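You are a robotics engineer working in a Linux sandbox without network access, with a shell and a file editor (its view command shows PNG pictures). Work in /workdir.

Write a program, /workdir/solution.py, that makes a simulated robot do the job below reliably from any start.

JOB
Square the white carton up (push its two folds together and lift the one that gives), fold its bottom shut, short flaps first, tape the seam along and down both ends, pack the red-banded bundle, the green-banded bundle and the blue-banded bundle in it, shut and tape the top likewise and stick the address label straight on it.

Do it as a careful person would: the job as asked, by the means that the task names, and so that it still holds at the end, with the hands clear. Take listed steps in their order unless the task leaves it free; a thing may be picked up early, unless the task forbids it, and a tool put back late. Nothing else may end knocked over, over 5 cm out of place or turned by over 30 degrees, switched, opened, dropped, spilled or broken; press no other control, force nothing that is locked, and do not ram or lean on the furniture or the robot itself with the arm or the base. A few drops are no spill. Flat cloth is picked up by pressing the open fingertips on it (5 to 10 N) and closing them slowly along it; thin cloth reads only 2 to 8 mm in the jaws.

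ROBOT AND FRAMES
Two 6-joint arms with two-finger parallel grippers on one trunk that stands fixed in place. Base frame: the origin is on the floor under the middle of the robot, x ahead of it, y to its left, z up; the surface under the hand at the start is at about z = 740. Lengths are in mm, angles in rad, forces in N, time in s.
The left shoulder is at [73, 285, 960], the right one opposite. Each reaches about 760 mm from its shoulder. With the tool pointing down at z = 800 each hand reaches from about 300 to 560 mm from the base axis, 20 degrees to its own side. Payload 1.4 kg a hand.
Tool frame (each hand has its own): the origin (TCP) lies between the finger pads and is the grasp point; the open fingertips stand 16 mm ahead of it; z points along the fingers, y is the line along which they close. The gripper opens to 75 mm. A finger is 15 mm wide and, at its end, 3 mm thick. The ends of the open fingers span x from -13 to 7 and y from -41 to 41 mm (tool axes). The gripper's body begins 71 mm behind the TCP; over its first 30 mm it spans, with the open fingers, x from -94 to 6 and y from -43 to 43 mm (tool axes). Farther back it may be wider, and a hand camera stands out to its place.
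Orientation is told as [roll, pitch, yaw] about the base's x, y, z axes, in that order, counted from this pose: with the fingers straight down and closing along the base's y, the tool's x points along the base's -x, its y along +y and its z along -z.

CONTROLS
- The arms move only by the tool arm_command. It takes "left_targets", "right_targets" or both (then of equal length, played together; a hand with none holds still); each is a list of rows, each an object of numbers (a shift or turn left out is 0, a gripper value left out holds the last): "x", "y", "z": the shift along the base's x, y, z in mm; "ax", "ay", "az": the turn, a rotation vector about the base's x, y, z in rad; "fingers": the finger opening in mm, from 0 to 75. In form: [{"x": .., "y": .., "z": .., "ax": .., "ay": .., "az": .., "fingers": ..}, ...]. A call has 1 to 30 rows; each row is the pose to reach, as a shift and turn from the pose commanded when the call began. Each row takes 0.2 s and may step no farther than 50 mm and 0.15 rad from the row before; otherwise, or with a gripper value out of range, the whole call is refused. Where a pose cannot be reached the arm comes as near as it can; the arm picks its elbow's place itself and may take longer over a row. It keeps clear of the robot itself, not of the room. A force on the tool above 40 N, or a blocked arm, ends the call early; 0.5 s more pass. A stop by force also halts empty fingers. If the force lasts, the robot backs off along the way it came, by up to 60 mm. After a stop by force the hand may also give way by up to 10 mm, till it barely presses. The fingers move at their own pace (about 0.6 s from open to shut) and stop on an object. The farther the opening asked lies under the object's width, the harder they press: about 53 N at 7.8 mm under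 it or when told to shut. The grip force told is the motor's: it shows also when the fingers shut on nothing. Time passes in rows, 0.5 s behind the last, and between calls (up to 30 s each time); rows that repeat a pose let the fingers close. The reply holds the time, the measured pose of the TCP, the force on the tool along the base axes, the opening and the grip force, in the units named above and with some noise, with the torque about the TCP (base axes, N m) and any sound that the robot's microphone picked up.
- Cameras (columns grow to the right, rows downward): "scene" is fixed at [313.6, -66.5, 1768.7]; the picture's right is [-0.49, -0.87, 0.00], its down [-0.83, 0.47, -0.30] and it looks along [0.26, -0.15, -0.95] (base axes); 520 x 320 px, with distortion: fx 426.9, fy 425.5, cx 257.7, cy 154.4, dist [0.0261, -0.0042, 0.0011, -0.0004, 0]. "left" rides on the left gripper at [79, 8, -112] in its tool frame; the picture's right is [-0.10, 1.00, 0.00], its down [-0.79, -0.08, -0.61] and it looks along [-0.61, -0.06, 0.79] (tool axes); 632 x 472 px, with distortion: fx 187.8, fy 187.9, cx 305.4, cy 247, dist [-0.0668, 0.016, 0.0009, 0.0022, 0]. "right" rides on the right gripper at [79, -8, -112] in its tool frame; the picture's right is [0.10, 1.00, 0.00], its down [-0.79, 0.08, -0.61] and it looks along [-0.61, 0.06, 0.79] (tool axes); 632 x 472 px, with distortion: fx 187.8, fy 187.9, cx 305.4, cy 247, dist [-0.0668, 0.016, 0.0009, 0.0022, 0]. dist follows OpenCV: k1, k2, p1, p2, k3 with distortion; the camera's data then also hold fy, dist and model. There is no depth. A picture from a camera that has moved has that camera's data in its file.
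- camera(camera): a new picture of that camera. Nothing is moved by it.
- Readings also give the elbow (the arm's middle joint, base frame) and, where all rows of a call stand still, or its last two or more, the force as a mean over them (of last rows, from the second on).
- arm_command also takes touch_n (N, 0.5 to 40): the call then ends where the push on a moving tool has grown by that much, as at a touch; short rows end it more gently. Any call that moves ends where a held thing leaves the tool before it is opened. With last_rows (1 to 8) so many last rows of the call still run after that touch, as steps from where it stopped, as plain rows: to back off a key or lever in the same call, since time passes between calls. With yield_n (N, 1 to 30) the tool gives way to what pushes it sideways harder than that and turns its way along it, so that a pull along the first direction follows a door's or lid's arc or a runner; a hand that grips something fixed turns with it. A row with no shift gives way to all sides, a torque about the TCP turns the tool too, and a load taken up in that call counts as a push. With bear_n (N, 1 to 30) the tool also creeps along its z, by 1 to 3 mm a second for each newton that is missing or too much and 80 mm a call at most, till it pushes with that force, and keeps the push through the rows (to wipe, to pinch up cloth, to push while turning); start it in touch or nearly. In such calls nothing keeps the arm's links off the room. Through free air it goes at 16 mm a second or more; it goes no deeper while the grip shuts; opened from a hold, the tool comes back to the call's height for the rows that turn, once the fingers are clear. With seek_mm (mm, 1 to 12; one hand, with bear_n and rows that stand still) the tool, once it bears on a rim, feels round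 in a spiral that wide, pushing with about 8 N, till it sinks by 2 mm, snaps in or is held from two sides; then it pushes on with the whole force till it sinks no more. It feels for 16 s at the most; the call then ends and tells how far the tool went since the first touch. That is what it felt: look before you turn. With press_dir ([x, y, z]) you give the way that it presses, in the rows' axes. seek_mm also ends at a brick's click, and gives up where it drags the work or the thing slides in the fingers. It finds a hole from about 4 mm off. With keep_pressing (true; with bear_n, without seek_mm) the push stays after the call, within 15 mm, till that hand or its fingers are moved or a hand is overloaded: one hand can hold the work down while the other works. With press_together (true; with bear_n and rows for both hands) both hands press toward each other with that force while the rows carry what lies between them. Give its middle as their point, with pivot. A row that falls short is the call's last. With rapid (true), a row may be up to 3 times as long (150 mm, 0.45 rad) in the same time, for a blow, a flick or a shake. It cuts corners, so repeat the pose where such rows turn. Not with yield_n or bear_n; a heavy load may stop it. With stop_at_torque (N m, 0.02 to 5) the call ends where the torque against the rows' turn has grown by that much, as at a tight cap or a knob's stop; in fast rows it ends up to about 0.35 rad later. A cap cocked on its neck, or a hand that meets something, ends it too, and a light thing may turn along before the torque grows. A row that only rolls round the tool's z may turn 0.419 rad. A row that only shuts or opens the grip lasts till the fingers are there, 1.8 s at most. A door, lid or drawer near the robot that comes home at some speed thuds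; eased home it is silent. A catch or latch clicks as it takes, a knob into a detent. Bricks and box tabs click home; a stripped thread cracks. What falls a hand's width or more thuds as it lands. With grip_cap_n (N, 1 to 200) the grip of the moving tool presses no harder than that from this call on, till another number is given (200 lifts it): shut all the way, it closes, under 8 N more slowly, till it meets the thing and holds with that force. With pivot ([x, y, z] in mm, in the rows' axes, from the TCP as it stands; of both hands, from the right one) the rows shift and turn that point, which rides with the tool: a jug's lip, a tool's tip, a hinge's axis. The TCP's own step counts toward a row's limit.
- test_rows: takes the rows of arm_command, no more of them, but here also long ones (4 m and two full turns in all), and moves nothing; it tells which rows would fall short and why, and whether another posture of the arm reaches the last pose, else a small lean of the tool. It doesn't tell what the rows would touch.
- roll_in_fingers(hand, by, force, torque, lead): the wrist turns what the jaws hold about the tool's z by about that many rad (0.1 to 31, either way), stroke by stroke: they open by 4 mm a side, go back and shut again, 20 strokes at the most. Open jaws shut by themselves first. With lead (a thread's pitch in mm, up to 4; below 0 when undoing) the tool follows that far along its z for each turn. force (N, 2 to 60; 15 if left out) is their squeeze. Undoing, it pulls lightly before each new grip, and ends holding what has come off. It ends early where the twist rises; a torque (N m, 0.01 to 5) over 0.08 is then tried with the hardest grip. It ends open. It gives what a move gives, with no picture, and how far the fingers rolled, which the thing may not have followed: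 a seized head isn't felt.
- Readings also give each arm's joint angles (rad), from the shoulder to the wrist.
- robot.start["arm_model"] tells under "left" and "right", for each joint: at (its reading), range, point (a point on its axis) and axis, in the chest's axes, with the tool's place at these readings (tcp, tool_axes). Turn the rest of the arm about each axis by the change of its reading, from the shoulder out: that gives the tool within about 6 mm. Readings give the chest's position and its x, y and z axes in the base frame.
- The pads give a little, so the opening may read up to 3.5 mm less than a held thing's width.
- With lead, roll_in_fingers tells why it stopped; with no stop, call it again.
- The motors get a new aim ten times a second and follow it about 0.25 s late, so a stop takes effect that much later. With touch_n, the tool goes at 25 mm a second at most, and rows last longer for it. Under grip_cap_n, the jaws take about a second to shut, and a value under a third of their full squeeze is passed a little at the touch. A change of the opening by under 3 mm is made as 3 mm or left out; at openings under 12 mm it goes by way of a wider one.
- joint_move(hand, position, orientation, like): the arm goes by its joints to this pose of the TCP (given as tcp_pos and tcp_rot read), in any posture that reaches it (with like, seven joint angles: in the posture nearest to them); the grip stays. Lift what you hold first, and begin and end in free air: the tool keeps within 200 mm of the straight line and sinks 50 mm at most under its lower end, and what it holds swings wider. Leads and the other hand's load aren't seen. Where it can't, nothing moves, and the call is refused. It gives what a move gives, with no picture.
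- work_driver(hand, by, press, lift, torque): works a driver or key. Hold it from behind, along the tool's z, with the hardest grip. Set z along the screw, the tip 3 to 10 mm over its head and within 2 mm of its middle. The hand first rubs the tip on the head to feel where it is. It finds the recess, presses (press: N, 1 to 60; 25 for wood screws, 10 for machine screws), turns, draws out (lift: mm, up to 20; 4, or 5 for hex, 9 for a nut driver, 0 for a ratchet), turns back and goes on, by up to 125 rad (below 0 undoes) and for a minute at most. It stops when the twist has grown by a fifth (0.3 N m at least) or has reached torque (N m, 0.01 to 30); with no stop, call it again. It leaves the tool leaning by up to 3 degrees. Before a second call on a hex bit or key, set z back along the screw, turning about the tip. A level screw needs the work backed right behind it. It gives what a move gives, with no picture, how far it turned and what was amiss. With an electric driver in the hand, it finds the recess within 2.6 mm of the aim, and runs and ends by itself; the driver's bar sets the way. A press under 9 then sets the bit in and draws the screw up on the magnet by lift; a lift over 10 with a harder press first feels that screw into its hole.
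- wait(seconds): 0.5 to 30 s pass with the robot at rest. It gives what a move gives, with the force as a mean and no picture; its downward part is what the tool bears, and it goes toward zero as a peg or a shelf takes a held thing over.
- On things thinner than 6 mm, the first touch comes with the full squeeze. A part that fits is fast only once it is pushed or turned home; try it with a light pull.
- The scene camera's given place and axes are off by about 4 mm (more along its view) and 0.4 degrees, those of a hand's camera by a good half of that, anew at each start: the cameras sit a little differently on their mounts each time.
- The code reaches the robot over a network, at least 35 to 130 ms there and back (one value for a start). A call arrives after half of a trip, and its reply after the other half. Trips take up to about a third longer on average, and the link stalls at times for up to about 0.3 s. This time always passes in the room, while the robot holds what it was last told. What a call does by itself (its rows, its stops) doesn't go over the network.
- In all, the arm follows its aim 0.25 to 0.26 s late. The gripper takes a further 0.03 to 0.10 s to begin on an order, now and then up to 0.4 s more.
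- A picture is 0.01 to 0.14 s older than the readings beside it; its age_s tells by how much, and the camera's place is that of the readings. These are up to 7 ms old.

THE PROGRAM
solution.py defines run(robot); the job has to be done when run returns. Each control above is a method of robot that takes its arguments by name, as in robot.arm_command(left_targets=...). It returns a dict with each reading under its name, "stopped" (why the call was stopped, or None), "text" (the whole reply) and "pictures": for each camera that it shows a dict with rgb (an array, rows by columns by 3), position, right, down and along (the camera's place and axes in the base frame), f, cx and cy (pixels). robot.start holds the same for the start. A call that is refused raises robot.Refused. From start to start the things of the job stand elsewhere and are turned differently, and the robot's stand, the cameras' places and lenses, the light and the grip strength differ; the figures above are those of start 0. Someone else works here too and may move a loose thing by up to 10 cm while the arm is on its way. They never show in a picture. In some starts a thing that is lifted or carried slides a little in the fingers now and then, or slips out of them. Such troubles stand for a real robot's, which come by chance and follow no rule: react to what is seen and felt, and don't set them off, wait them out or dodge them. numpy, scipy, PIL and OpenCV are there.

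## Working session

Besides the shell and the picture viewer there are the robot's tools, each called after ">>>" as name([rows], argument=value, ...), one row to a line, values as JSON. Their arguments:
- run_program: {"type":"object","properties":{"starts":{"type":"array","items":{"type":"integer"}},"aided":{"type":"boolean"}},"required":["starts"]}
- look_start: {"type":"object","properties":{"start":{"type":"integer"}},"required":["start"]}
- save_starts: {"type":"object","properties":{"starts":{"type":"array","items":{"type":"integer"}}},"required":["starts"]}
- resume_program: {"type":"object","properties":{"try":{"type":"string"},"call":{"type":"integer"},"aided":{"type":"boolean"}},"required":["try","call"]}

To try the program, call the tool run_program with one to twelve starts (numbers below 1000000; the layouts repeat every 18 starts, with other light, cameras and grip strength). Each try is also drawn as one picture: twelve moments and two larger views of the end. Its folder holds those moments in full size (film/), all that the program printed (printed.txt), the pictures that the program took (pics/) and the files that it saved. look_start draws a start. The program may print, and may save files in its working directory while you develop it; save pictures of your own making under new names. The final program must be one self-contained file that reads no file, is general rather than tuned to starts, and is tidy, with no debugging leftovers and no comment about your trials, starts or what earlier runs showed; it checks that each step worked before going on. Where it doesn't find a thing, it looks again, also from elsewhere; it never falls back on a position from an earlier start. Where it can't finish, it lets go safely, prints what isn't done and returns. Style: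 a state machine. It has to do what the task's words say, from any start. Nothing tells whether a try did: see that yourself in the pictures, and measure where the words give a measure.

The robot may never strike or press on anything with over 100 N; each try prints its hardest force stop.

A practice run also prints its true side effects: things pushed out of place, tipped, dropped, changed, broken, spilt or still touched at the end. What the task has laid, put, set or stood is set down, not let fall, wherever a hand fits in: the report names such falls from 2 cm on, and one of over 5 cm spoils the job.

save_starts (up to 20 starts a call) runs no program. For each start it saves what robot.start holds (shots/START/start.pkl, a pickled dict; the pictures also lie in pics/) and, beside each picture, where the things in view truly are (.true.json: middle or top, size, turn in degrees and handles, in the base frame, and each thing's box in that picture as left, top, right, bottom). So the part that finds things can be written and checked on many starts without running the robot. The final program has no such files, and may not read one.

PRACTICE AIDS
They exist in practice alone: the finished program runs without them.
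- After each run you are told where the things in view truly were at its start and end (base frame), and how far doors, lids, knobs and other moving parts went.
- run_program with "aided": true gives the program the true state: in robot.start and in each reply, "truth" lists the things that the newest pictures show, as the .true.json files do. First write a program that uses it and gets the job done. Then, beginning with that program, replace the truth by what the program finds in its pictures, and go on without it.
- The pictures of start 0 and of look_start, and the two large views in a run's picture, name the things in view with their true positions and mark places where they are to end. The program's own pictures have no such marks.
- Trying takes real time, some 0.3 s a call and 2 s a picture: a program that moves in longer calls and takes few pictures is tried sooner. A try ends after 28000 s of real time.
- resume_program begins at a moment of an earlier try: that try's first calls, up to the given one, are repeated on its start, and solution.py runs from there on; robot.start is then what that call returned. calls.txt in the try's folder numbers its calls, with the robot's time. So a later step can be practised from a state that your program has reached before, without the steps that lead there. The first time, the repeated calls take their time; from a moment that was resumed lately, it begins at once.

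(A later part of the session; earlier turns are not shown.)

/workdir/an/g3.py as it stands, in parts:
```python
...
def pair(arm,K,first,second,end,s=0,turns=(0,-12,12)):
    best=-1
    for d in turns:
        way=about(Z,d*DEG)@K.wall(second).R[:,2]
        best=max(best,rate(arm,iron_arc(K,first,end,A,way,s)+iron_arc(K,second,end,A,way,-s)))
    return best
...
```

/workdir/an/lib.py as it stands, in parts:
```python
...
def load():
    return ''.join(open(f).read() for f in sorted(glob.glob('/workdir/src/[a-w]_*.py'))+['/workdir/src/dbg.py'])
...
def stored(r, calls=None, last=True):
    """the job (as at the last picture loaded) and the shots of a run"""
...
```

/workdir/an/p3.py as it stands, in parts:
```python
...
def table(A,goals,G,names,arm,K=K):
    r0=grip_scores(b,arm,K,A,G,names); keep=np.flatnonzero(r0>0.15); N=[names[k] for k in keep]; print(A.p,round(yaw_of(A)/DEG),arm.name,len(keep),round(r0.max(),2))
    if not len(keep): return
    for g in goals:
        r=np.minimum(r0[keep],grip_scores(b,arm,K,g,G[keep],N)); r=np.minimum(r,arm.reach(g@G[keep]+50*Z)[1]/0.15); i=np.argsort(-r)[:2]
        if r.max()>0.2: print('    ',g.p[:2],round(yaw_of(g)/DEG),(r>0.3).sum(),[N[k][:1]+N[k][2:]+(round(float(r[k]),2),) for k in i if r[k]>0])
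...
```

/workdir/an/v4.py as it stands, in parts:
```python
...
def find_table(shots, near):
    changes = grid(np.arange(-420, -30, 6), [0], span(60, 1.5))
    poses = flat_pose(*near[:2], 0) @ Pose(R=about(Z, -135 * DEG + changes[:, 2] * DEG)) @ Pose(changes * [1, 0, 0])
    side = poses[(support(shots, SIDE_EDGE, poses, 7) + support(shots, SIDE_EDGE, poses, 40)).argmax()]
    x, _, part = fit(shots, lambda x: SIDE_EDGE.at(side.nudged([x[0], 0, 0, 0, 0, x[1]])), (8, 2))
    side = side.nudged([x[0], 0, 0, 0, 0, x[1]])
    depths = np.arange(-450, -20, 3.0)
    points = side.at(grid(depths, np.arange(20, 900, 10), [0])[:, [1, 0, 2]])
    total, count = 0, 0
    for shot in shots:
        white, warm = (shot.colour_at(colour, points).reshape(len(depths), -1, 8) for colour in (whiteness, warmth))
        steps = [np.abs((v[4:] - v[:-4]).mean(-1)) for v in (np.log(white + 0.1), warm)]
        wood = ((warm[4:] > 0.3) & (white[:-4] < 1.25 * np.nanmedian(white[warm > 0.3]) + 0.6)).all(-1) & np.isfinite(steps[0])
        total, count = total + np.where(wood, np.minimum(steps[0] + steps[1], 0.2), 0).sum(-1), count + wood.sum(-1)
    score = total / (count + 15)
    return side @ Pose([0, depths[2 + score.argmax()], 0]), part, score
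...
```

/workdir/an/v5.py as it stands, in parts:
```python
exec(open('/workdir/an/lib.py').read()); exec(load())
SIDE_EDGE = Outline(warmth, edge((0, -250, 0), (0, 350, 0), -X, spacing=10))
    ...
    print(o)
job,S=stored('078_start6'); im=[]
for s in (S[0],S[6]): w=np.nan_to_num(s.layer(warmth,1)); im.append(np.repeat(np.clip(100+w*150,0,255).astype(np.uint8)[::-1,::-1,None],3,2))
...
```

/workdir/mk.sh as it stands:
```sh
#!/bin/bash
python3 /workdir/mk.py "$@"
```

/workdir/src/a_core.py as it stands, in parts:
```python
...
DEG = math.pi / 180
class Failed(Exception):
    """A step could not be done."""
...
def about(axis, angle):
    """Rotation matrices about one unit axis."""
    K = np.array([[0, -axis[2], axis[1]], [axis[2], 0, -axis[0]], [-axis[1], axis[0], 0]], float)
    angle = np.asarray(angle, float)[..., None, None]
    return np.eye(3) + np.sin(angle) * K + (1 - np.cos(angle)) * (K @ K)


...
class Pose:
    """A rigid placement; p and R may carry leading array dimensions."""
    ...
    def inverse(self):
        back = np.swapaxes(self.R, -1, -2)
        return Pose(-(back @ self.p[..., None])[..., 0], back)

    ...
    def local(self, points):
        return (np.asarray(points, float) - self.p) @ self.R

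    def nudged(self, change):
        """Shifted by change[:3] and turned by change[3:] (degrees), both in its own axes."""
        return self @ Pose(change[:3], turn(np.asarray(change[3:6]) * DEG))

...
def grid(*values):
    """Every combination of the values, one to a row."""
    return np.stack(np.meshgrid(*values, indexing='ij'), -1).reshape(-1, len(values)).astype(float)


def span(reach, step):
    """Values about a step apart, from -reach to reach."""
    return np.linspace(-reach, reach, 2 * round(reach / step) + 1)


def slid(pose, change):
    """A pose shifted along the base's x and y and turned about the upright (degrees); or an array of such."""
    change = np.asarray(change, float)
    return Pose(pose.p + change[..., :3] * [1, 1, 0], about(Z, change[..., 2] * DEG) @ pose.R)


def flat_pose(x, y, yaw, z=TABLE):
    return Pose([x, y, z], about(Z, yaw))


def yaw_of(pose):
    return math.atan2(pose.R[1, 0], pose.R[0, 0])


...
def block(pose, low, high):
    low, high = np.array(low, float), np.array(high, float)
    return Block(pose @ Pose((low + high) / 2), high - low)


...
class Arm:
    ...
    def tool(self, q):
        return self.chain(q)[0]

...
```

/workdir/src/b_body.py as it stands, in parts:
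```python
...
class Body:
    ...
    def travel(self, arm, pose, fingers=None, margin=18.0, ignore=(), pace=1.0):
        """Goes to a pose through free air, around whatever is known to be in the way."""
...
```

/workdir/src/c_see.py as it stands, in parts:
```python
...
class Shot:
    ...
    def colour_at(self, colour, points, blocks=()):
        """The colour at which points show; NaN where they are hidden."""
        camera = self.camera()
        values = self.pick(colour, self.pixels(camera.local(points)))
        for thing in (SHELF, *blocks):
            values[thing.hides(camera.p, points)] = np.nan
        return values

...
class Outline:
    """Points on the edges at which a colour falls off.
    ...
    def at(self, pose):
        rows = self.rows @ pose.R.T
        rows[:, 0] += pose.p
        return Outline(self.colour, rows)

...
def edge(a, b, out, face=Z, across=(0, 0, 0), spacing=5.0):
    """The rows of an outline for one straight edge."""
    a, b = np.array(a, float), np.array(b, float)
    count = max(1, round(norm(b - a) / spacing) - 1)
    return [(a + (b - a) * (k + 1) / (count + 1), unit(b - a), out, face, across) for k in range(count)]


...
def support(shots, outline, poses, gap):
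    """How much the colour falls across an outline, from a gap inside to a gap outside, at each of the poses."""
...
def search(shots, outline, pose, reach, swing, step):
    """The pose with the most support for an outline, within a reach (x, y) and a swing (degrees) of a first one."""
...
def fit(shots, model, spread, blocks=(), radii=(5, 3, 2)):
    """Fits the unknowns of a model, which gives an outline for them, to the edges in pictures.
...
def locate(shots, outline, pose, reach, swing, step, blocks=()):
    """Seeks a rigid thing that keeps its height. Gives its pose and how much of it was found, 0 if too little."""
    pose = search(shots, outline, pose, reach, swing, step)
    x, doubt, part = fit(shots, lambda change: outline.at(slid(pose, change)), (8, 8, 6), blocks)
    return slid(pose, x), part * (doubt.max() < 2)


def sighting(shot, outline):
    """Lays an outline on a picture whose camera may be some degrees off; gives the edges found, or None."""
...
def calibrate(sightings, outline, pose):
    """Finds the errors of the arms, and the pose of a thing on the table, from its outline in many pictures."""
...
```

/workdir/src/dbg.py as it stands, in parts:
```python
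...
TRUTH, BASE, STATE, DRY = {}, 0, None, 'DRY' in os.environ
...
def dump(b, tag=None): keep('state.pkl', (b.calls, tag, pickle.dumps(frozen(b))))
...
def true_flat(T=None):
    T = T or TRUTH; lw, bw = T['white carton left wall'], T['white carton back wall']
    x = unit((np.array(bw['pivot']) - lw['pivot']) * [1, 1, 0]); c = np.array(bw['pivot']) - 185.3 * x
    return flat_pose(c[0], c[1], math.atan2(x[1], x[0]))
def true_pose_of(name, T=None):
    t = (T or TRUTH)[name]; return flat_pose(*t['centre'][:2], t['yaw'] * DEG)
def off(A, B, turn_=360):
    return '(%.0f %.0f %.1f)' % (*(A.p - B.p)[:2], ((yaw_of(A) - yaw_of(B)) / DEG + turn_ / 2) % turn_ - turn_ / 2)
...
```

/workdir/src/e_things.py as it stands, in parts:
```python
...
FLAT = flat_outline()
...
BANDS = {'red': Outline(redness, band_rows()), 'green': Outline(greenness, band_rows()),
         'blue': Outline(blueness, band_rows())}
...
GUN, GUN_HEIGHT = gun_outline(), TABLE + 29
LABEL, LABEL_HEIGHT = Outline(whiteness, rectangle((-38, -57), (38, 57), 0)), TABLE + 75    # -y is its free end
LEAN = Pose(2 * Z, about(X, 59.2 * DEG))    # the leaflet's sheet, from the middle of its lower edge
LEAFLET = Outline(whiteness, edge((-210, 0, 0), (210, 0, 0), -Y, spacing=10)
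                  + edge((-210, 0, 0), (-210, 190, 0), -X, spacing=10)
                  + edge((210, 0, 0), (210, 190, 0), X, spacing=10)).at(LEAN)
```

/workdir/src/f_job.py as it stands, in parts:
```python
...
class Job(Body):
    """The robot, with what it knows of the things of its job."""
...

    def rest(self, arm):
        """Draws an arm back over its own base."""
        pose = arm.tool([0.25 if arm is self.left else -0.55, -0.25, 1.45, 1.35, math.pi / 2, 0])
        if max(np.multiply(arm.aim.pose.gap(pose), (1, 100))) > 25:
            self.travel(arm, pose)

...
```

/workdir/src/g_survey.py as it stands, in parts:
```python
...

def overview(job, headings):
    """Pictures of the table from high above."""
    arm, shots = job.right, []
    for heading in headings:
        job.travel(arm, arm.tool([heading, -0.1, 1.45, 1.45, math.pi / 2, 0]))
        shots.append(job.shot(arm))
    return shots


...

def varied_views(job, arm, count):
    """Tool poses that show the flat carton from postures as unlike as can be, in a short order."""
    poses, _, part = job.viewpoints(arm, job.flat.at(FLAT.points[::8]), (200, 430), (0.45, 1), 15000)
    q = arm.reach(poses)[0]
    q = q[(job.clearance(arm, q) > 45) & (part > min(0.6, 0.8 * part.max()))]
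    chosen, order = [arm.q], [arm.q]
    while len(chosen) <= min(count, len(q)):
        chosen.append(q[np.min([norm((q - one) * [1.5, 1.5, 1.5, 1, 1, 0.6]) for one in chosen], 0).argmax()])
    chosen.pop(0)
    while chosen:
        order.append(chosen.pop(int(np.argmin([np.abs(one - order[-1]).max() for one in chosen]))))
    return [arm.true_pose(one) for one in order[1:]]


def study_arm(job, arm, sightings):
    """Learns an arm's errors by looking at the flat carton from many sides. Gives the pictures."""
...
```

```bash
cd /workdir && for f in e20 e27 e31 e32 e30 e57 e59 e60; do echo "#### $f"; cat old/e/$f.py; done
```

```text
#### e20
def drag(b, arm, G, over=1.25):
    C = true_flat()
    P = best(b, arm, [tip_pose(C, (-5, 10, 11), (0, 0, -1), y=sg * X) for sg in (1, -1)], opening=75, ignore=('carton',))
    b.travel(arm, P + 30 * Z, 75, ignore=('carton',)); b.move(arm, P, speed=50); b.move(arm, P, push=-8 * Z, speed=50)
    G = flat_pose(G.p[0], G.p[1], yaw_of(C) + over * wrap(yaw_of(G) - yaw_of(C)) + np.sign(wrap(yaw_of(G) - yaw_of(C))) * 4 * DEG)
    P2 = G @ C.inverse() @ P; d = unit(P2.p - P.p)
    b.move(arm, P2, push=-8 * Z + 2 * d, speed=60); b.move(arm, arm.true_pose()); b.shift(arm, 60 * Z); snap(b, b.other(arm))
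def run(robot):
    b = Body(robot); restore(b); L, R = b.left, b.right
    drag(b, R, flat_pose(438, -172, -102 * DEG))
    C = true_flat(); true_things(b); x, y = C.R[:, 0], C.R[:, 1]; print(C.p, yaw_of(C) / DEG); b.things['carton'] = block(C, (-185, -127, 0), (185, 127, 12))
    t = math.tan(30 * DEG)
    O = [(l, sg) for l in (0, .1, .2, .3) for sg in (1, -1)]
    PL = best(b, L, [tip_pose(C, (-187.6, 0, 1.5 + 5 * l), (t, l, -1), y=sg * X) for l, sg in O], cost=np.array([l for l, _ in O]), opening=0, ignore=('carton',)); why(b, L, PL, opening=0)
    PR = best(b, R, [tip_pose(C, (189.6, 0, 3), (0, 0, -1), y=sg * X) for sg in (1, -1)], opening=0, ignore=('carton',)); why(b, R, PR, opening=0)
    b.travel(R, PR + 12 * x + 25 * Z, 0); b.travel(L, PL + -10 * x + 18 * Z, 0)
    CL = look_flat(b, L, C, 'l0'); CR = look_flat(b, R, C, 'r0'); PL = CL @ C.inverse() @ PL; PR = CR @ C.inverse() @ PR
    MEMO.update(C=C, CL=CL, CR=CR, PL=PL, PR=PR)
    b.follow({L: [Step(PL + -6 * x + 2 * Z)], R: [Step(PR + 8 * x)]}, 40)
    b.move(L, PL + -4 * x, push=-2 * Z, speed=20); st(b, L, CL, 'down')
    b.move(R, PR + -6 * x, push=-1 * x, speed=20); st(b, R, CR, 'in')
    squeeze(b)
def squeeze(b):
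    L, R = b.left, b.right; CL, CR = MEMO['CL'], MEMO['CR']; x = CL.R[:, 0]
    PL, PR = L.true_pose(), R.true_pose()
    for F, up in ((5, 0), (10, 0), (10, 3), (10, 6), (14, 6), (14, 12), (18, 12), (18, 20)):
        b.follow({L: [Step(PL, F * x - 2 * Z)], R: [Step(PR + up * Z, -F * x + 0.5 * Z)]}, 30); st(b, L, CL, f'{F},{up}', keys=()); st(b, R, CR); print(TRUTH['white carton left wall']['now'])
        if TRUTH['white carton left wall']['now'] > 8: break
    snap(b, L, 'l1'); snap(b, R, 'r1'); print(' ' * 2500)
#### e27
def run(robot):
    b = Body(robot); restore(b); L, R = b.left, b.right
    C = true_flat(); true_things(b); x, y = C.R[:, 0], C.R[:, 1]; b.things['carton'] = block(C, (-185, -127, 0), (185, 127, 12))
    O = (0, .1, .2, .3)
    PL = best(b, L, [tip_pose(C, (-187.6, 0, 1.3 + 7 * l), (math.tan(25 * DEG), l, -1), y=-X) for l in O], cost=np.array(O), opening=0, ignore=('carton',))
    PR = edge_pose(C, 1, 34 * DEG)
    b.travel(R, PR + 12 * x + 25 * Z, 64); b.travel(L, PL + -6 * x + 18 * Z, 0)
    CL = look_flat(b, L, C); CR = look_flat(b, R, C); PL = CL @ C.inverse() @ PL; PR = CR @ C.inverse() @ PR
    b.follow({L: [Step(PL + -5 * x, -5 * Z)], R: [Step(PR + 6 * x, -5 * Z)]}, 25)
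    for F, dn, up in ((6, 3, 0), (12, 3, 0), (18, 3, 0), (18, 0, 4), (18, 0, 12), (18, 0, 24)):
        b.follow({L: [Step(PL, F * x - 3 * Z)], R: [Step(PR + up * Z, -F * x - dn * Z, point=EDGE)]}, 30); print(F, up, wall())
        if up == 0 and F < 18: PL = Pose(L.true_pose().p, PL.R); PR = Pose(R.true_pose().p, PR.R)
        if norm(L.true_pose().p - PL.p) > 25: return
    if wall() < 6: return
    t0 = 2 * DEG
    def arc(t, F, N=0):
        u = math.cos(t) * x + math.sin(t) * Z; d = unit(150 * u + 220 * x)
        r = PR + 150 * (u - math.cos(t0) * x - math.sin(t0) * Z)
        Rl = about(y, -0.2 * t) @ PL.R; l = Pose(PL.at(TIP) - Rl @ TIP, Rl)
        return {L: [Step(l, F * d[0:2] @ np.eye(3)[:2] - 3 * Z)], R: [Step(r, -F * d - N * Z, point=EDGE)]}
    for t, F, N in ((25, 10, 0), (35, 6, 0), (50, 4, 0), (70, 4, 0), (90, 3, 2), (95, 1, 6), (90, 1, 12)):
        b.follow(arc(t * DEG, F, N), 40)
    b.move(L, L.true_pose() + -25 * x + 25 * Z); K = show_box(b); hold = R.aim
    A = (0, 15, 30, 50, 75); P = fold_poses(b, L, K, 'left', -1, A, 62, (0, 25))
    b.travel(L, P[0][0] + 12 * P[0][1].R[:, 2], 0)
    for phi, (p, f) in zip(A, P):
        d = unit((hold.pose.at(EDGE) - p.at(TIP)) * [1, 1, 0]); F = d * min(phi / 25, 1) * 300 / 62 / max(0.7, -d @ f.R[:, 2])
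        b.follow({L: [Step(p, F)], R: [Step(hold.pose, hold.push - 0.5 * F, point=EDGE)]}, 50); K2 = show_box(b, phi); brief(b, L, K2.pose @ flap_frame('left', -1, K2.angles['left', -1]))
    b.follow({L: [Step(P[3][0] + 10 * P[3][1].R[:, 2]), Step(P[2][0] + 15 * P[2][1].R[:, 2])], R: [hold]}, 60); show_box(b)
    b.move(R, R.true_pose(), speed=30); b.shift(R, 30 * Z + 20 * x, speed=50); show_box(b, 'free'); snap(b, L); print(' ' * 2500)
#### e31
def run(robot):
    b = Body(robot); restore(b); L, R = b.left, b.right
    K = show_box(b); x = K.pose.R[:, 0]; b.move(L, L.true_pose() + -25 * x + 25 * Z); K = show_box(b)
    b.travel(L, Pose([330, 150, 1000], READ_UPRIGHT)); K = show_box(b); brief(b, R, K.pose, EDGE)
    t0 = math.pi / 2 - K.skew; P = R.true_pose()
    def arc(t, N): return Step(P + 150 * ((math.cos(t * DEG) - math.cos(t0)) * x + (math.sin(t * DEG) - math.sin(t0)) * Z), -N * Z, point=EDGE)
    for t, N in ((100, 6), (110, 3), (120, 2), (135, 2), (135, 2), (120, 1), (105, 1), (95, 0)):
        b.follow({R: [arc(t, N)]}, 50); K = show_box(b, t); brief(b, R, K.pose, EDGE)
    b.shift(R, 30 * Z + 20 * x, speed=50); show_box(b, 'free')
    for t in (3, 10, 30, 30): b.note(robot.wait(seconds=t)); snap(b, L); show_box(b, f'wait {t}')
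    print(' ' * 2500)
#### e32
def run(robot):
    b = Body(robot); restore(b); L, R = b.left, b.right
    K = show_box(b); x = K.pose.R[:, 0]; print(R.q)
    t0 = math.pi / 2 - K.skew; P = R.true_pose(); E = P.at(EDGE)
    def arc(t, N, lean=0):
        Rm = about(Z, lean * DEG) @ P.R
        return Step(Pose(E + 150 * ((math.cos(t * DEG) - math.cos(t0)) * x + (math.sin(t * DEG) - math.sin(t0)) * Z) - Rm @ EDGE, Rm), -N * Z, point=EDGE)
    for l in (-12, 12): print(l, R.reach(arc(140, 0, l).pose))
    l = max((-12, 12), key=lambda l: R.reach(arc(140, 0, l).pose)[1])
    for t, N, le in ((130, 2, l / 2), (140, 2, l), (120, 1, l / 2), (105, 1, 0), (95, 0, 0)):
        b.follow({R: [arc(t, N, le)]}, 50); K = show_box(b, t); brief(b, R, K.pose, EDGE)
    b.shift(R, 30 * Z + 20 * x, speed=50); show_box(b, 'free')
    for t in (3, 10, 30, 30): b.note(robot.wait(seconds=t)); snap(b, R); show_box(b, f'wait {t}')
    print(' ' * 2500)
#### e30
def run(robot):
    b = Body(robot); restore(b); L, R = b.left, b.right; true_things(b)
    K = show_box(b); K.pose = level(K.pose); b.travel(R, Pose([330, -420, 1000], READ_UPRIGHT))
    spots = [(x, y, a) for a in range(-60, 0, 6) for x, y in ((450, -150), (470, -110), (440, -110))]
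    arm, g, goal = plan_hold(b, K, [('left', -1)], [s2(*s) for s in spots], [L]); take(b, K, arm, g)
    K = bring(b, K, arm, g, goal); K.pose = level(K.pose)
    arm, g, goal = plan_hold(b, K, [('front', -1), ('back', -1)], [s2(440, -160, -72)], [L]); take(b, K, arm, g)
    K = bring(b, K, arm, g, goal); K.pose = level(K.pose); K.skew = 0; put(b, K)
    P = fold_pair(b, K, SHORT, -1, (0, 15, 30, 45, 60, 75, 90, 105, 120, 135))
    b.follow({a: [Step(P[a][k][0] + 8 * P[a][k][1].R[:, 2]) for k in (-1, -3, -4, -5, -6)] for a in b.arms}, 80); show_box(b)
    b.follow({a: [Step(a.aim.pose + 40 * Z)] for a in b.arms}, 80); show_box(b)
    for t in (20,): b.note(robot.wait(seconds=t)); snap(b, L); show_box(b, f'wait {t}')
    print(' ' * 2500)
#### e57
def run(robot):
    b = Body(robot); restore(b); L, R = b.left, b.right; T = flat_pose(627, 207, math.atan2(-0.702, -0.712))
    for n in list(b.things):
        if 'banded' in n: del b.things[n]
    K = show_box(b); K.pose = level(K.pose); rest(b, L); rest(b, R); snap(b, 'scene', 's0')
    shelve(b, T, K, list(COLOURS))
    for place, c in enumerate(COLOURS): K = pack(b, T, K, c, place)
    rest(b, R); snap(b, 'scene', 's1'); show_box(b); print(' ' * 2500)
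#### e59
def run(robot):
    b = Body(robot); restore(b); L, R = b.left, b.right
    for n in list(b.things):
        if 'bundle' in n: del b.things[n]
    K = show_box(b); K.pose = level(K.pose)
    K = shut(b, K, SHORT_PLAN[:8] + [(96, -8, 6.5)]); snap(b, R, 'r0')
    print(' ' * 2500)
#### e60
def run(robot):
    b = Body(robot); T = start1(b); L, R = b.left, b.right; A = true_label()
    b.things['address label'] = block(A, (-60, -17, -75), (60, 85, 3))
    P = best(b, R, [A @ label_grip(h, 22, up) for h in range(50, 110, 5) for up in (1, -1)], opening=24); print(A.local(P.p), P.R.T @ A.R)
    b.travel(R, P @ Pose(-110 * Z) + 50 * Z, 30); b.settle(R); snap(b, R, 'a0'); label_truth(b)
    b.move(R, P @ Pose(-50 * Z), speed=60); b.settle(R); snap(b, R, 'a1'); brief(b, R, A)
    b.move(R, P, speed=40); b.settle(R); snap(b, R, 'a2'); brief(b, R, A); print(b.grip(R, 0)); snap(b, R, 'a3'); label_truth(b); b.things.pop('address label')
    for k in range(1, 6):
        b.move(R, P + A.R @ [0, -25 * k, 4 * k], speed=40); brief(b, R, A); snap(b, R, f'b{k}'); label_truth(b)
    snap(b, L, 'l0'); snap(b, 'scene', 's0')
    print(' ' * 2500)
```

```bash
cd /workdir && sed -i 's/span(60, 1.5))/span(24, 1.5))/; s/(support(shots, SIDE_EDGE, poses, 7) + support(shots, SIDE_EDGE, poses, 40))/support(shots, SIDE_EDGE, poses, 7)/' an/v4.py && timeout 550 python3 an/v4.py 2>&1 | tail -14
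```

```text
0 [606. 128. 740.] -134.9 0.34 0.122 0.068 0.5
11 [582. 297. 740.] -136.2 0.57 0.111 0.089 0.5
13 [493. 172. 740.] -134.3 0.49 0.138 0.096 0.5
15 [509. 164. 740.] -136.1 0.34 0.119 0.089 0.5
16 [524. 157. 740.] -135.9 0.39 0.099 0.088 0.5
3 [502. 162. 740.] -135.6 0.62 0.101 0.08 0.5
5 [574. 323. 740.] -136.7 0.37 0.116 0.08 0.5
6 [493. 187. 740.] -136.7 0.45 0.097 0.09 0.5
7 [609. 274. 740.] -135.1 0.42 0.147 0.111 0.5
```

View /workdir/v/a.png

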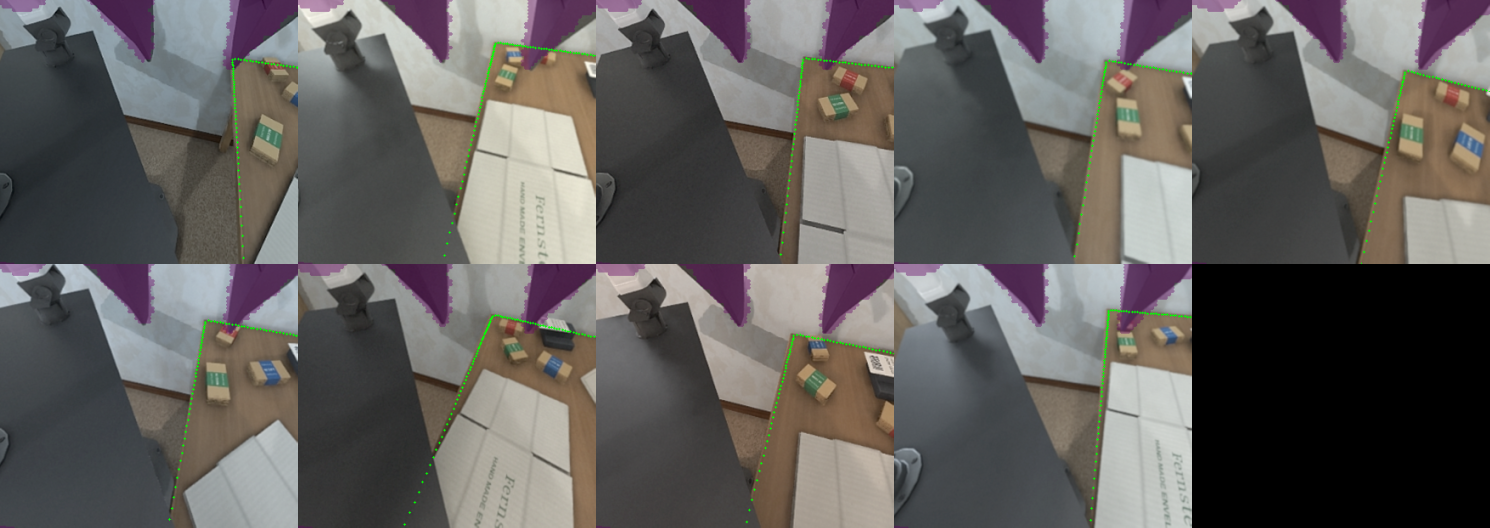

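```bash
cd /workdir && python3 - <<'EOF'
import re
s=open('src/e_things.py').read()
s+='''TABLE_SIDE = Outline(warmth, edge((0, -250, 0), (0, 350, 0), -X, spacing=10))
BUNDLE = np.array([98.0, 55.0, 34.0])


def bundle_block(pose):
    return block(pose, BUNDLE * [-0.5, -0.5, 0], BUNDLE * [0.5, 0.5, 1])


def gun_blocks(pose):
    return {'gun body': block(pose, (-60, -75, -29), (125, 58, 29)),
            'gun handle': block(pose, (-195, -38, -29), (-60, -10, 15))}
'''
open('src/e_things.py','w').write(s)
s=open('src/g_survey.py').read()
a=s.index('def overview'); b=s.index('def varied_views')
s=s[:a]+'''def overview(job):
    """Pictures of the whole table from high above."""
    arm, shots = job.right, []
    views = [(1.0, 1.2), (1.0, 0), (0.55, 1.2), (0.15, -1.6), (-0.4, -1.2), (-1.0, -1.7)]
    views[0] = (-1.0, 1.2)
    for heading, roll in sorted(views, key=lambda view: (-view[0], view[1])):
        job.travel(arm, arm.tool([heading, -0.1, 1.45, 1.5, math.pi / 2, roll]))
        shots.append(job.shot(arm))
    return shots


def find_flat(shots):
    """The flat carton's pose and the sightings of it, in pictures that are not yet calibrated."""
    guesses = [search([shot], FLAT, flat_pose(350, -250, 0), (240, 300), 90, 20) for shot in shots]
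    guesses += [slid(guess, (0, 0, 180)) for guess in guesses]
    seen = [list(filter(None, (sighting(shot, FLAT.at(guess)) for shot in shots))) for guess in guesses]
    return max(zip(guesses, seen), key=lambda pair: sum(len(one[1]) for one in pair[1]))


def find_table(shots, things):
    """The frame in the table's front left corner, x along its front, given places of things that lie on it."""
    changes = grid(np.arange(-560, -30, 6), [0], span(24, 1.5))
    poses = flat_pose(*things.mean(0)[:2], 0) @ Pose(R=about(Z, (changes[:, 2] - 135) * DEG)) @ Pose(changes * X)
    poses = poses[poses.inverse().at(things)[..., 0].min(-1) > 15]
    side = poses[support(shots, TABLE_SIDE, poses, 7).argmax()]
    x = fit(shots, lambda x: TABLE_SIDE.at(side.nudged([x[0], 0, 0, 0, 0, x[1]])), (8, 2))[0]
    side = side.nudged([x[0], 0, 0, 0, 0, x[1]])
    depths = side.local(things)[:, 1].min() + np.arange(-260, -18, 3.0)
    points = side.at(grid(depths, np.arange(20, 900, 10), [0])[:, [1, 0, 2]])
    total, count = 0, 0
    for shot in shots:
        white, warm = (shot.colour_at(colour, points).reshape(len(depths), -1, 8) for colour in (whiteness, warmth))
        step = sum(np.abs((values[4:] - values[:-4]).mean(-1)) for values in (np.log(white + 0.1), warm))
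        usual = np.median(np.r_[white[warm > 0.3], 1])
        wood = ((warm[4:] > 0.3) & (white[:-4] < 1.25 * usual + 0.6)).all(-1) & np.isfinite(step)
        total, count = total + np.where(wood, np.minimum(step, 0.2), 0).sum(-1), count + wood.sum(-1)
    return side @ Pose(depths[2 + (total / (count + 15)).argmax()] * Y)


def place_things(job, shots):
    """Finds the things on the table in pictures, and notes them as obstacles. Gives the names of those not found."""
    seen = {colour: locate(shots, band, flat_pose(500, -50, 0), (300, 400), 90, 9) for colour, band in BANDS.items()}
    seen['label'] = locate(shots, LABEL, flat_pose(640, -50, 0, LABEL_HEIGHT), (260, 360), 90, 9)
    seen['gun'] = locate(shots, GUN, flat_pose(200, -550, 0, GUN_HEIGHT), (260, 240), 180, 12)
    seen['leaflet'] = locate(shots, LEAFLET, flat_pose(520, -380, -125 * DEG), (260, 340), 60, 18)
    for name, (pose, part) in seen.items():
        if part < 0.4:
            continue
        if name in BANDS:
            job.note_bundle(name, pose)
        elif name == 'gun':
            job.note_gun(pose)
        elif name == 'leaflet':
            job.things[name] = block(pose @ LEAN, (-215, 0, -30), (215, 312, 4))
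        else:
            bright = [np.nansum([shot.colour_at(whiteness, pose.at(grid(span(50, 10), [y], [-40]))) < 0.7 for shot in shots])
                      for y in (-70, 70)]
            job.note_label(slid(pose, (0, 0, 180 * (bright[0] > bright[1]))))
    job.table = find_table(shots, np.array([pose.p for pose in (job.flat, *job.bundles.values())]))
    job.things['wall'] = block(job.table, (-200, -2000, -800), (0, 2000, 2000))
    job.seen = seen
    return [name for name, (_, part) in seen.items() if part < 0.4]


'''+s[b:]
s+='''

def survey(job):
    """Finds the things, and learns from the flat carton how far the arms are off their readings."""
    job.rest(job.left)
    job.left_view = job.shot(job.left)
    shots = overview(job)
    guess, sightings = find_flat(shots)
    if len(sightings) < 2:
        raise Failed('the flat carton is not in sight')
    job.flat = calibrate(sightings, FLAT, guess)[0]
    job.note_flat(job.flat)
    place_things(job, shots)
    for arm in (job.right, job.left):
        study_arm(job, arm, sightings)
        job.rest(arm)
    job.sightings = len(sightings)
    if len(sightings) < 12:
        raise Failed('the flat carton was not seen often enough')
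    missing = place_things(job, overview(job))
    if missing:
        raise Failed('not found: ' + ', '.join(missing))
    return 'clear'
'''
open('src/g_survey.py','w').write(s)
s=open('src/f_job.py').read()
s=s.replace('''    def rest(self, arm):''','''    def note_bundle(self, colour, pose):
        self.bundles[colour], self.things['bundle ' + colour] = pose, bundle_block(pose)

    def note_gun(self, pose):
        self.gun = pose
        self.things |= gun_blocks(pose)

    def note_label(self, pose):
        self.label, self.things['label feeder'] = pose, block(pose, (-60, -33, -75), (60, 85, 3))

    def note_flat(self, pose):
        self.flat, self.things['carton'] = pose, block(pose, (-185, -127, 0), (185, 127, 12))

    def rest(self, arm):''')
open('src/f_job.py','w').write(s)
EOF
cat > src/e1.py <<'EOF'
def report(job):
    for n, (P, part) in job.seen.items():
        name = {'label': 'address label', 'gun': 'red tape gun', 'leaflet': 'carton leaflet'}.get(n, n + '-banded bundle')
        if name not in TRUTH: print(n, 'no truth', round(part, 2), end='; '); continue
        T = true_pose_of(name) @ Pose({'gun': (31.4, 6.2, 0), 'leaflet': (0, -96.5, 0)}.get(n, (0, 0, 0)))
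        print(n, off(job.label if n == 'label' and job.label else P, T, 180 if n in BANDS else 360), round(part, 2), end='; ')
    print('flat', off(job.flat, true_flat()), 'table', np.round(job.table.p[:2]), round(yaw_of(job.table) / DEG))
def run(robot):
    job = Job(robot); t0 = time.time()
    global place_things
    _pt = place_things
    def place_things(job, shots):
        m = _pt(job, shots); report(job); return m
    try: survey(job)
    except Failed as e: print('FAILED', e)
    dump(job); print('cal', getattr(job, 'sightings', 0), round(time.time() - t0), job.calls); print(' ' * 2500)
EOF
grep -n "feeder" -r an/*.py | head -3; ./mk.sh e1.py; python3 - <<'EOF'
exec(open('/workdir/an/lib.py').read()); exec(load())
import warnings; warnings.simplefilter('ignore')
job,S=stored('078_start6'); job.flat=true_flat(); t0=time.time(); print(place_things(job,S[:4]+S[-1:]), time.time()-t0)
exec(open('/workdir/src/e1.py').read()); report(job)
EOF
```

```text
['blue'] 7.549178123474121
red (-1 -4 -0.8) 0.83; green (4 -4 -1.5) 0.71; blue (1 -4 -1.5) 0.28; label (-4 -8 179.4) 0.87; gun (7 -4 2.1) 0.98; leaflet (-0 -5 0.3) 0.92; flat (0 0 0.0) table [491. 192.] -137
```

```bash
cd /workdir && ls runs | tail -16; ls runs/077*/pics runs/077*/ ; cat runs/077*/printed.txt | cut -c1-330 | head -30; cat show.py film.py
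```

```text
074_start1
075_start1
076_start1
077_start1
078_start0
078_start11
078_start13
078_start15
078_start16
078_start17
078_start2
078_start3
078_start5
078_start6
078_start7
078_start8
runs/077_start1/:
a0.pkl
a0.png
a1.pkl
a1.png
a2.pkl
a2.png
a3.pkl
a3.png
b1.pkl
b1.png
b2.pkl
b2.png
b3.pkl
b3.png
b4.pkl
b4.png
b5.pkl
b5.png
calls.txt
film
film.png
l0.pkl
l0.png
log.pkl
pics
printed.txt
s0.png
solution.py
state.pkl

runs/077_start1/pics:
000_left.json
000_left.png
000_right.json
000_right.png
000_scene.json
000_scene.png
004_right.json
004_right.png
009_right.json
009_right.png
015_right.json
015_right.png
017_right.json
017_right.png
020_right.json
020_right.png
022_right.json
022_right.png
024_right.json
024_right.png
026_right.json
026_right.png
029_right.json
029_right.png
030_left.json
030_left.png
031_scene.json
031_scene.png
best right 0 of 24 rate 1.00
[ 27.75 -50.07   3.  ] [[-0.64 -0.77 -0.  ]
 [-0.29  0.24  0.93]
 [-0.71  0.6  -0.37]]
3  {'name': 'address label', 'centre': [763.0, -82.0, 815.0], 'size': [76.0, 114.0, 0.0], 'yaw': -155.0, 'tilt': 0, 'foot_top_z': [814.0, 816.0]}
3  {'name': 'label feeder', 'centre': [774.0, -106.0, 777.0], 'size': [120.0, 118.0, 75.0], 'yaw': -155.0, 'tilt': 0, 'foot_top_z': [740.0, 815.0]}
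   r [ 53. -70.  13.] off[ 1. -0. -3.] F[-1. -0.  0.]
   r [ 15. -41.  -4.] off[-1. -1. -1.] F[-3.  1. -1.]
6.5
15  {'name': 'address label', 'centre': [763.0, -82.0, 818.0], 'size': [76.0, 114.0, 0.0], 'yaw': -155.0, 'tilt': 0, 'foot_top_z': [815.0, 821.0]}
15  {'name': 'label feeder', 'centre': [774.0, -106.0, 777.0], 'size': [120.0, 118.0, 75.0], 'yaw': -155.0, 'tilt': 0, 'foot_top_z': [740.0, 815.0]}
   r [ 17. -46.  -7.] off[ 1. 20. -8.] F[ 3. -4.  3.]
17  {'name': 'address label', 'centre': [762.0, -82.0, 818.0], 'size': [76.0, 114.0, 0.0], 'yaw': -155.0, 'tilt': 0, 'foot_top_z': [815.0, 821.0]}
17  {'name': 'label feeder', 'centre': [773.0, -106.0, 777.0], 'size': [120.0, 118.0, 75.0], 'yaw': -155.0, 'tilt': 0, 'foot_top_z': [740.0, 815.0]}
   r [ 21. -49.  -7.] off[  4.  42. -12.] F[-2. -6.  2.]
19  {'name': 'address label', 'centre': [758.0, -81.0, 818.0], 'size': [76.0, 114.0, 0.0], 'yaw': -155.0, 'tilt': 0, 'foot_top_z': [815.0, 821.0]}
19  {'name': 'label feeder', 'centre': [769.0, -104.0, 777.0], 'size': [120.0, 118.0, 75.0], 'yaw': -155.0, 'tilt': 0, 'foot_top_z': [740.0, 815.0]}
   r [ 25. -57.  -6.] off[  8.  59. -15.] F[12. -8.  5.]
21  {'name': 'address label', 'centre': [751.0, -76.0, 818.0], 'size': [76.0, 114.0, 0.0], 'yaw': -156.0, 'tilt': 0, 'foot_top_z': [815.0, 821.0]}
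21  {'name': 'label feeder', 'centre': [761.0, -100.0, 777.0], 'size': [120.0, 118.0, 75.0], 'yaw': -156.0, 'tilt': 0, 'foot_top_z': [740.0, 815.0]}
   r [ 28. -66.  -7.] off[ 12.  74. -20.] F[ -7. -11.   1.]
23  {'name': 'address label', 'centre': [743.0, -69.0, 818.0], 'size': [76.0, 114.0, 0.0], 'yaw': -158.0, 'tilt': 0, 'foot_top_z': [815.0, 820.0]}
23  {'name': 'label feeder', 'centre': [753.0, -93.0, 777.0], 'size': [120.0, 118.0, 75.0], 'yaw': -158.0, 'tilt': 0, 'foot_top_z': [740.0, 815.0]}
   r [ 31. -78.  -7.] off[ 14.  88. -24.] F[  0. -10.   3.]
25  {'name': 'address label', 'centre': [735.0, -60.0, 818.0], 'size': [76.0, 114.0, 0.0], 'yaw': -160.0, 'tilt': 0, 'foot_top_z': [815.0, 820.0]}
25  {'name': 'label feeder', 'centre': [744.0, -85.0, 777.0], 'size': [120.0, 118.0, 75.0], 'yaw': -160.0, 'tilt': 0, 'foot_top_z': [740.0, 815.0]}
                                                                                                                                                                                                                                                                                                                                          
import sys,glob,os; sys.path.insert(0,'/workdir/dev')
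from vw import *
# usage: show.py run|- names... [-c x0,y0,x1,y1] [-s scale] [-n cols]
a=sys.argv[1:]; opt={'-c':None,'-s':'1','-n':'2','-o':'a'}
for k in opt:
    if k in a: i=a.index(k); opt[k]=a[i+1]; del a[i:i+2]
d=sorted(glob.glob('/workdir/runs/*'))[-1] if a[0]=='-' else sorted(glob.glob(f'/workdir/runs/{a[0]}*'))[-1]
ims=[]
for n in a[1:]:
  fs=sorted(glob.glob(f'{d}/{n}.png')) or sorted(glob.glob(f'{d}/pics/{n}*.png'))
  for f in fs:
    im=cv2.imread(f)[...,::-1]
    hand=im.shape[:2]==(472,632)
    if opt['-c']: x0,y0,x1,y1=map(int,opt['-c'].split(',')); im=im[y0:y1,x0:x1]
    if hand: im=im[::-1,::-1]
    s=float(opt['-s']); im=cv2.resize(im,None,fx=s,fy=s,interpolation=cv2.INTER_CUBIC if s>1 else cv2.INTER_AREA).copy()
    cv2.putText(im,os.path.basename(f)[:-4],(3,14),0,0.5,(255,255,0),1)
    ims.append(im)
save(f'/workdir/v/{opt["-o"]}.png',tile(ims,int(opt['-n'])))
import cv2,glob,numpy as np,sys
a=sys.argv[1:]; d=sorted(glob.glob('/workdir/runs/'+(a[0] if a and a[0]!='-' else '')+'*'))[-1]; f=sorted(glob.glob(d+'/film/*.png'))
idx=[int(i) for i in a[1:]] or range(0,12,2); n=3 if len(idx)>4 else 2; w=400 if n==3 else 560
ims=[cv2.resize(cv2.imread(f[i]),(w,w*3//4),interpolation=cv2.INTER_AREA) for i in idx]
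for im,i in zip(ims,idx): cv2.putText(im,f[i].split('/')[-1][:-4],(3,14),0,0.5,(0,255,255),1)
while len(ims)%n: ims.append(ims[0]*0)
cv2.imwrite('/workdir/v/a.png',np.vstack([np.hstack(ims[i:i+n]) for i in range(0,len(ims),n)]))
```

```bash
cd /workdir && python3 show.py 077 a0 a1 a3 b3 -c 130,120,480,420 -s 1.5 -n 2; python3 -c "
import json;print([t for t in json.load(open('/workdir/shots/1/pics/000_scene.true.json'))['things'] if 'label' in t['name']])"; ls runs/077_start1/film
```

```text
[{'name': 'address label', 'centre': [763.0, -82.0, 815.0], 'size': [76.0, 114.0, 0.0], 'yaw': -155.0, 'tilt': 0, 'foot_top_z': [814.0, 816.0], 'box': [156, 130, 182, 166]}]
00_0s.png
01_5s.png
02_5s.png
03_12s.png
04_12s.png
05_17s.png
06_17s.png
07_23s.png
08_23s.png
09_24s.png
10_24s.png
11_24s.png
```

View /workdir/v/a.png

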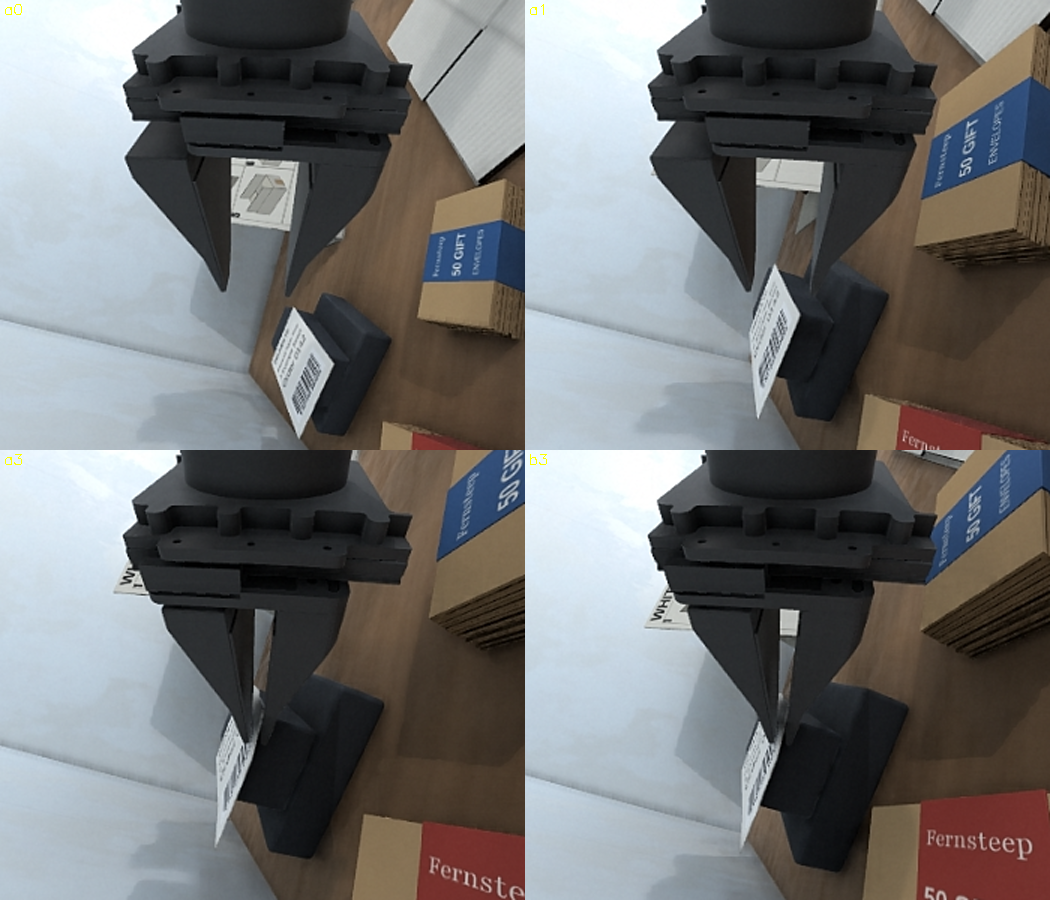

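```bash
cd /workdir && python3 - <<'EOF'
s=open('src/g_survey.py').read()
a=s.index("            bright = ["); b=s.index("    job.table = find_table")
s=s[:a]+'''            job.note_label(max((pose, slid(pose, (0, 0, 180))), key=lambda one: feeder_part(shots, one)))
'''+s[b:]
s=s.replace('''def place_things(''','''def feeder_part(shots, label):
    """How much of the feeder's dark foot shows where it would, behind a label that lies so."""
    points = label.at(grid(span(50, 10), (50, 65, 78), [-50]))
    return sum((shot.colour_at(warmth, points) < 0.1).astype(int) @ (shot.colour_at(whiteness, points) < 0.9)
               for shot in shots)


def place_things(''')
s=s.replace('''    views = [(1.0, 1.2), (1.0, 0), (0.55, 1.2), (0.15, -1.6), (-0.4, -1.2), (-1.0, -1.7)]
    views[0] = (-1.0, 1.2)
    for heading, roll in sorted(views, key=lambda view: (-view[0], view[1])):''','''    for heading, roll in ((0.55, 1.2), (1.0, 0), (0.15, -1.6), (-0.4, -1.2), (-1.0, -1.7), (-1.0, 1.2)):''')
open('src/g_survey.py','w').write(s)
EOF
./mk.sh e1.py; python3 - <<'EOF'
exec(open('/workdir/an/lib.py').read()); exec(load())
import warnings; warnings.simplefilter('ignore')
for n in (6,0,11,15):
    job,S=stored(f'078_start{n}'); L=true_pose_of('address label')+75*Z; print([feeder_part(S[:4],P) for P in (L,slid(L,(0,0,180)))])
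EOF
```

```text
[np.int64(46), np.int64(0)]
[np.int64(18), np.int64(50)]
[np.int64(43), np.int64(0)]
[np.int64(33), np.int64(8)]
```

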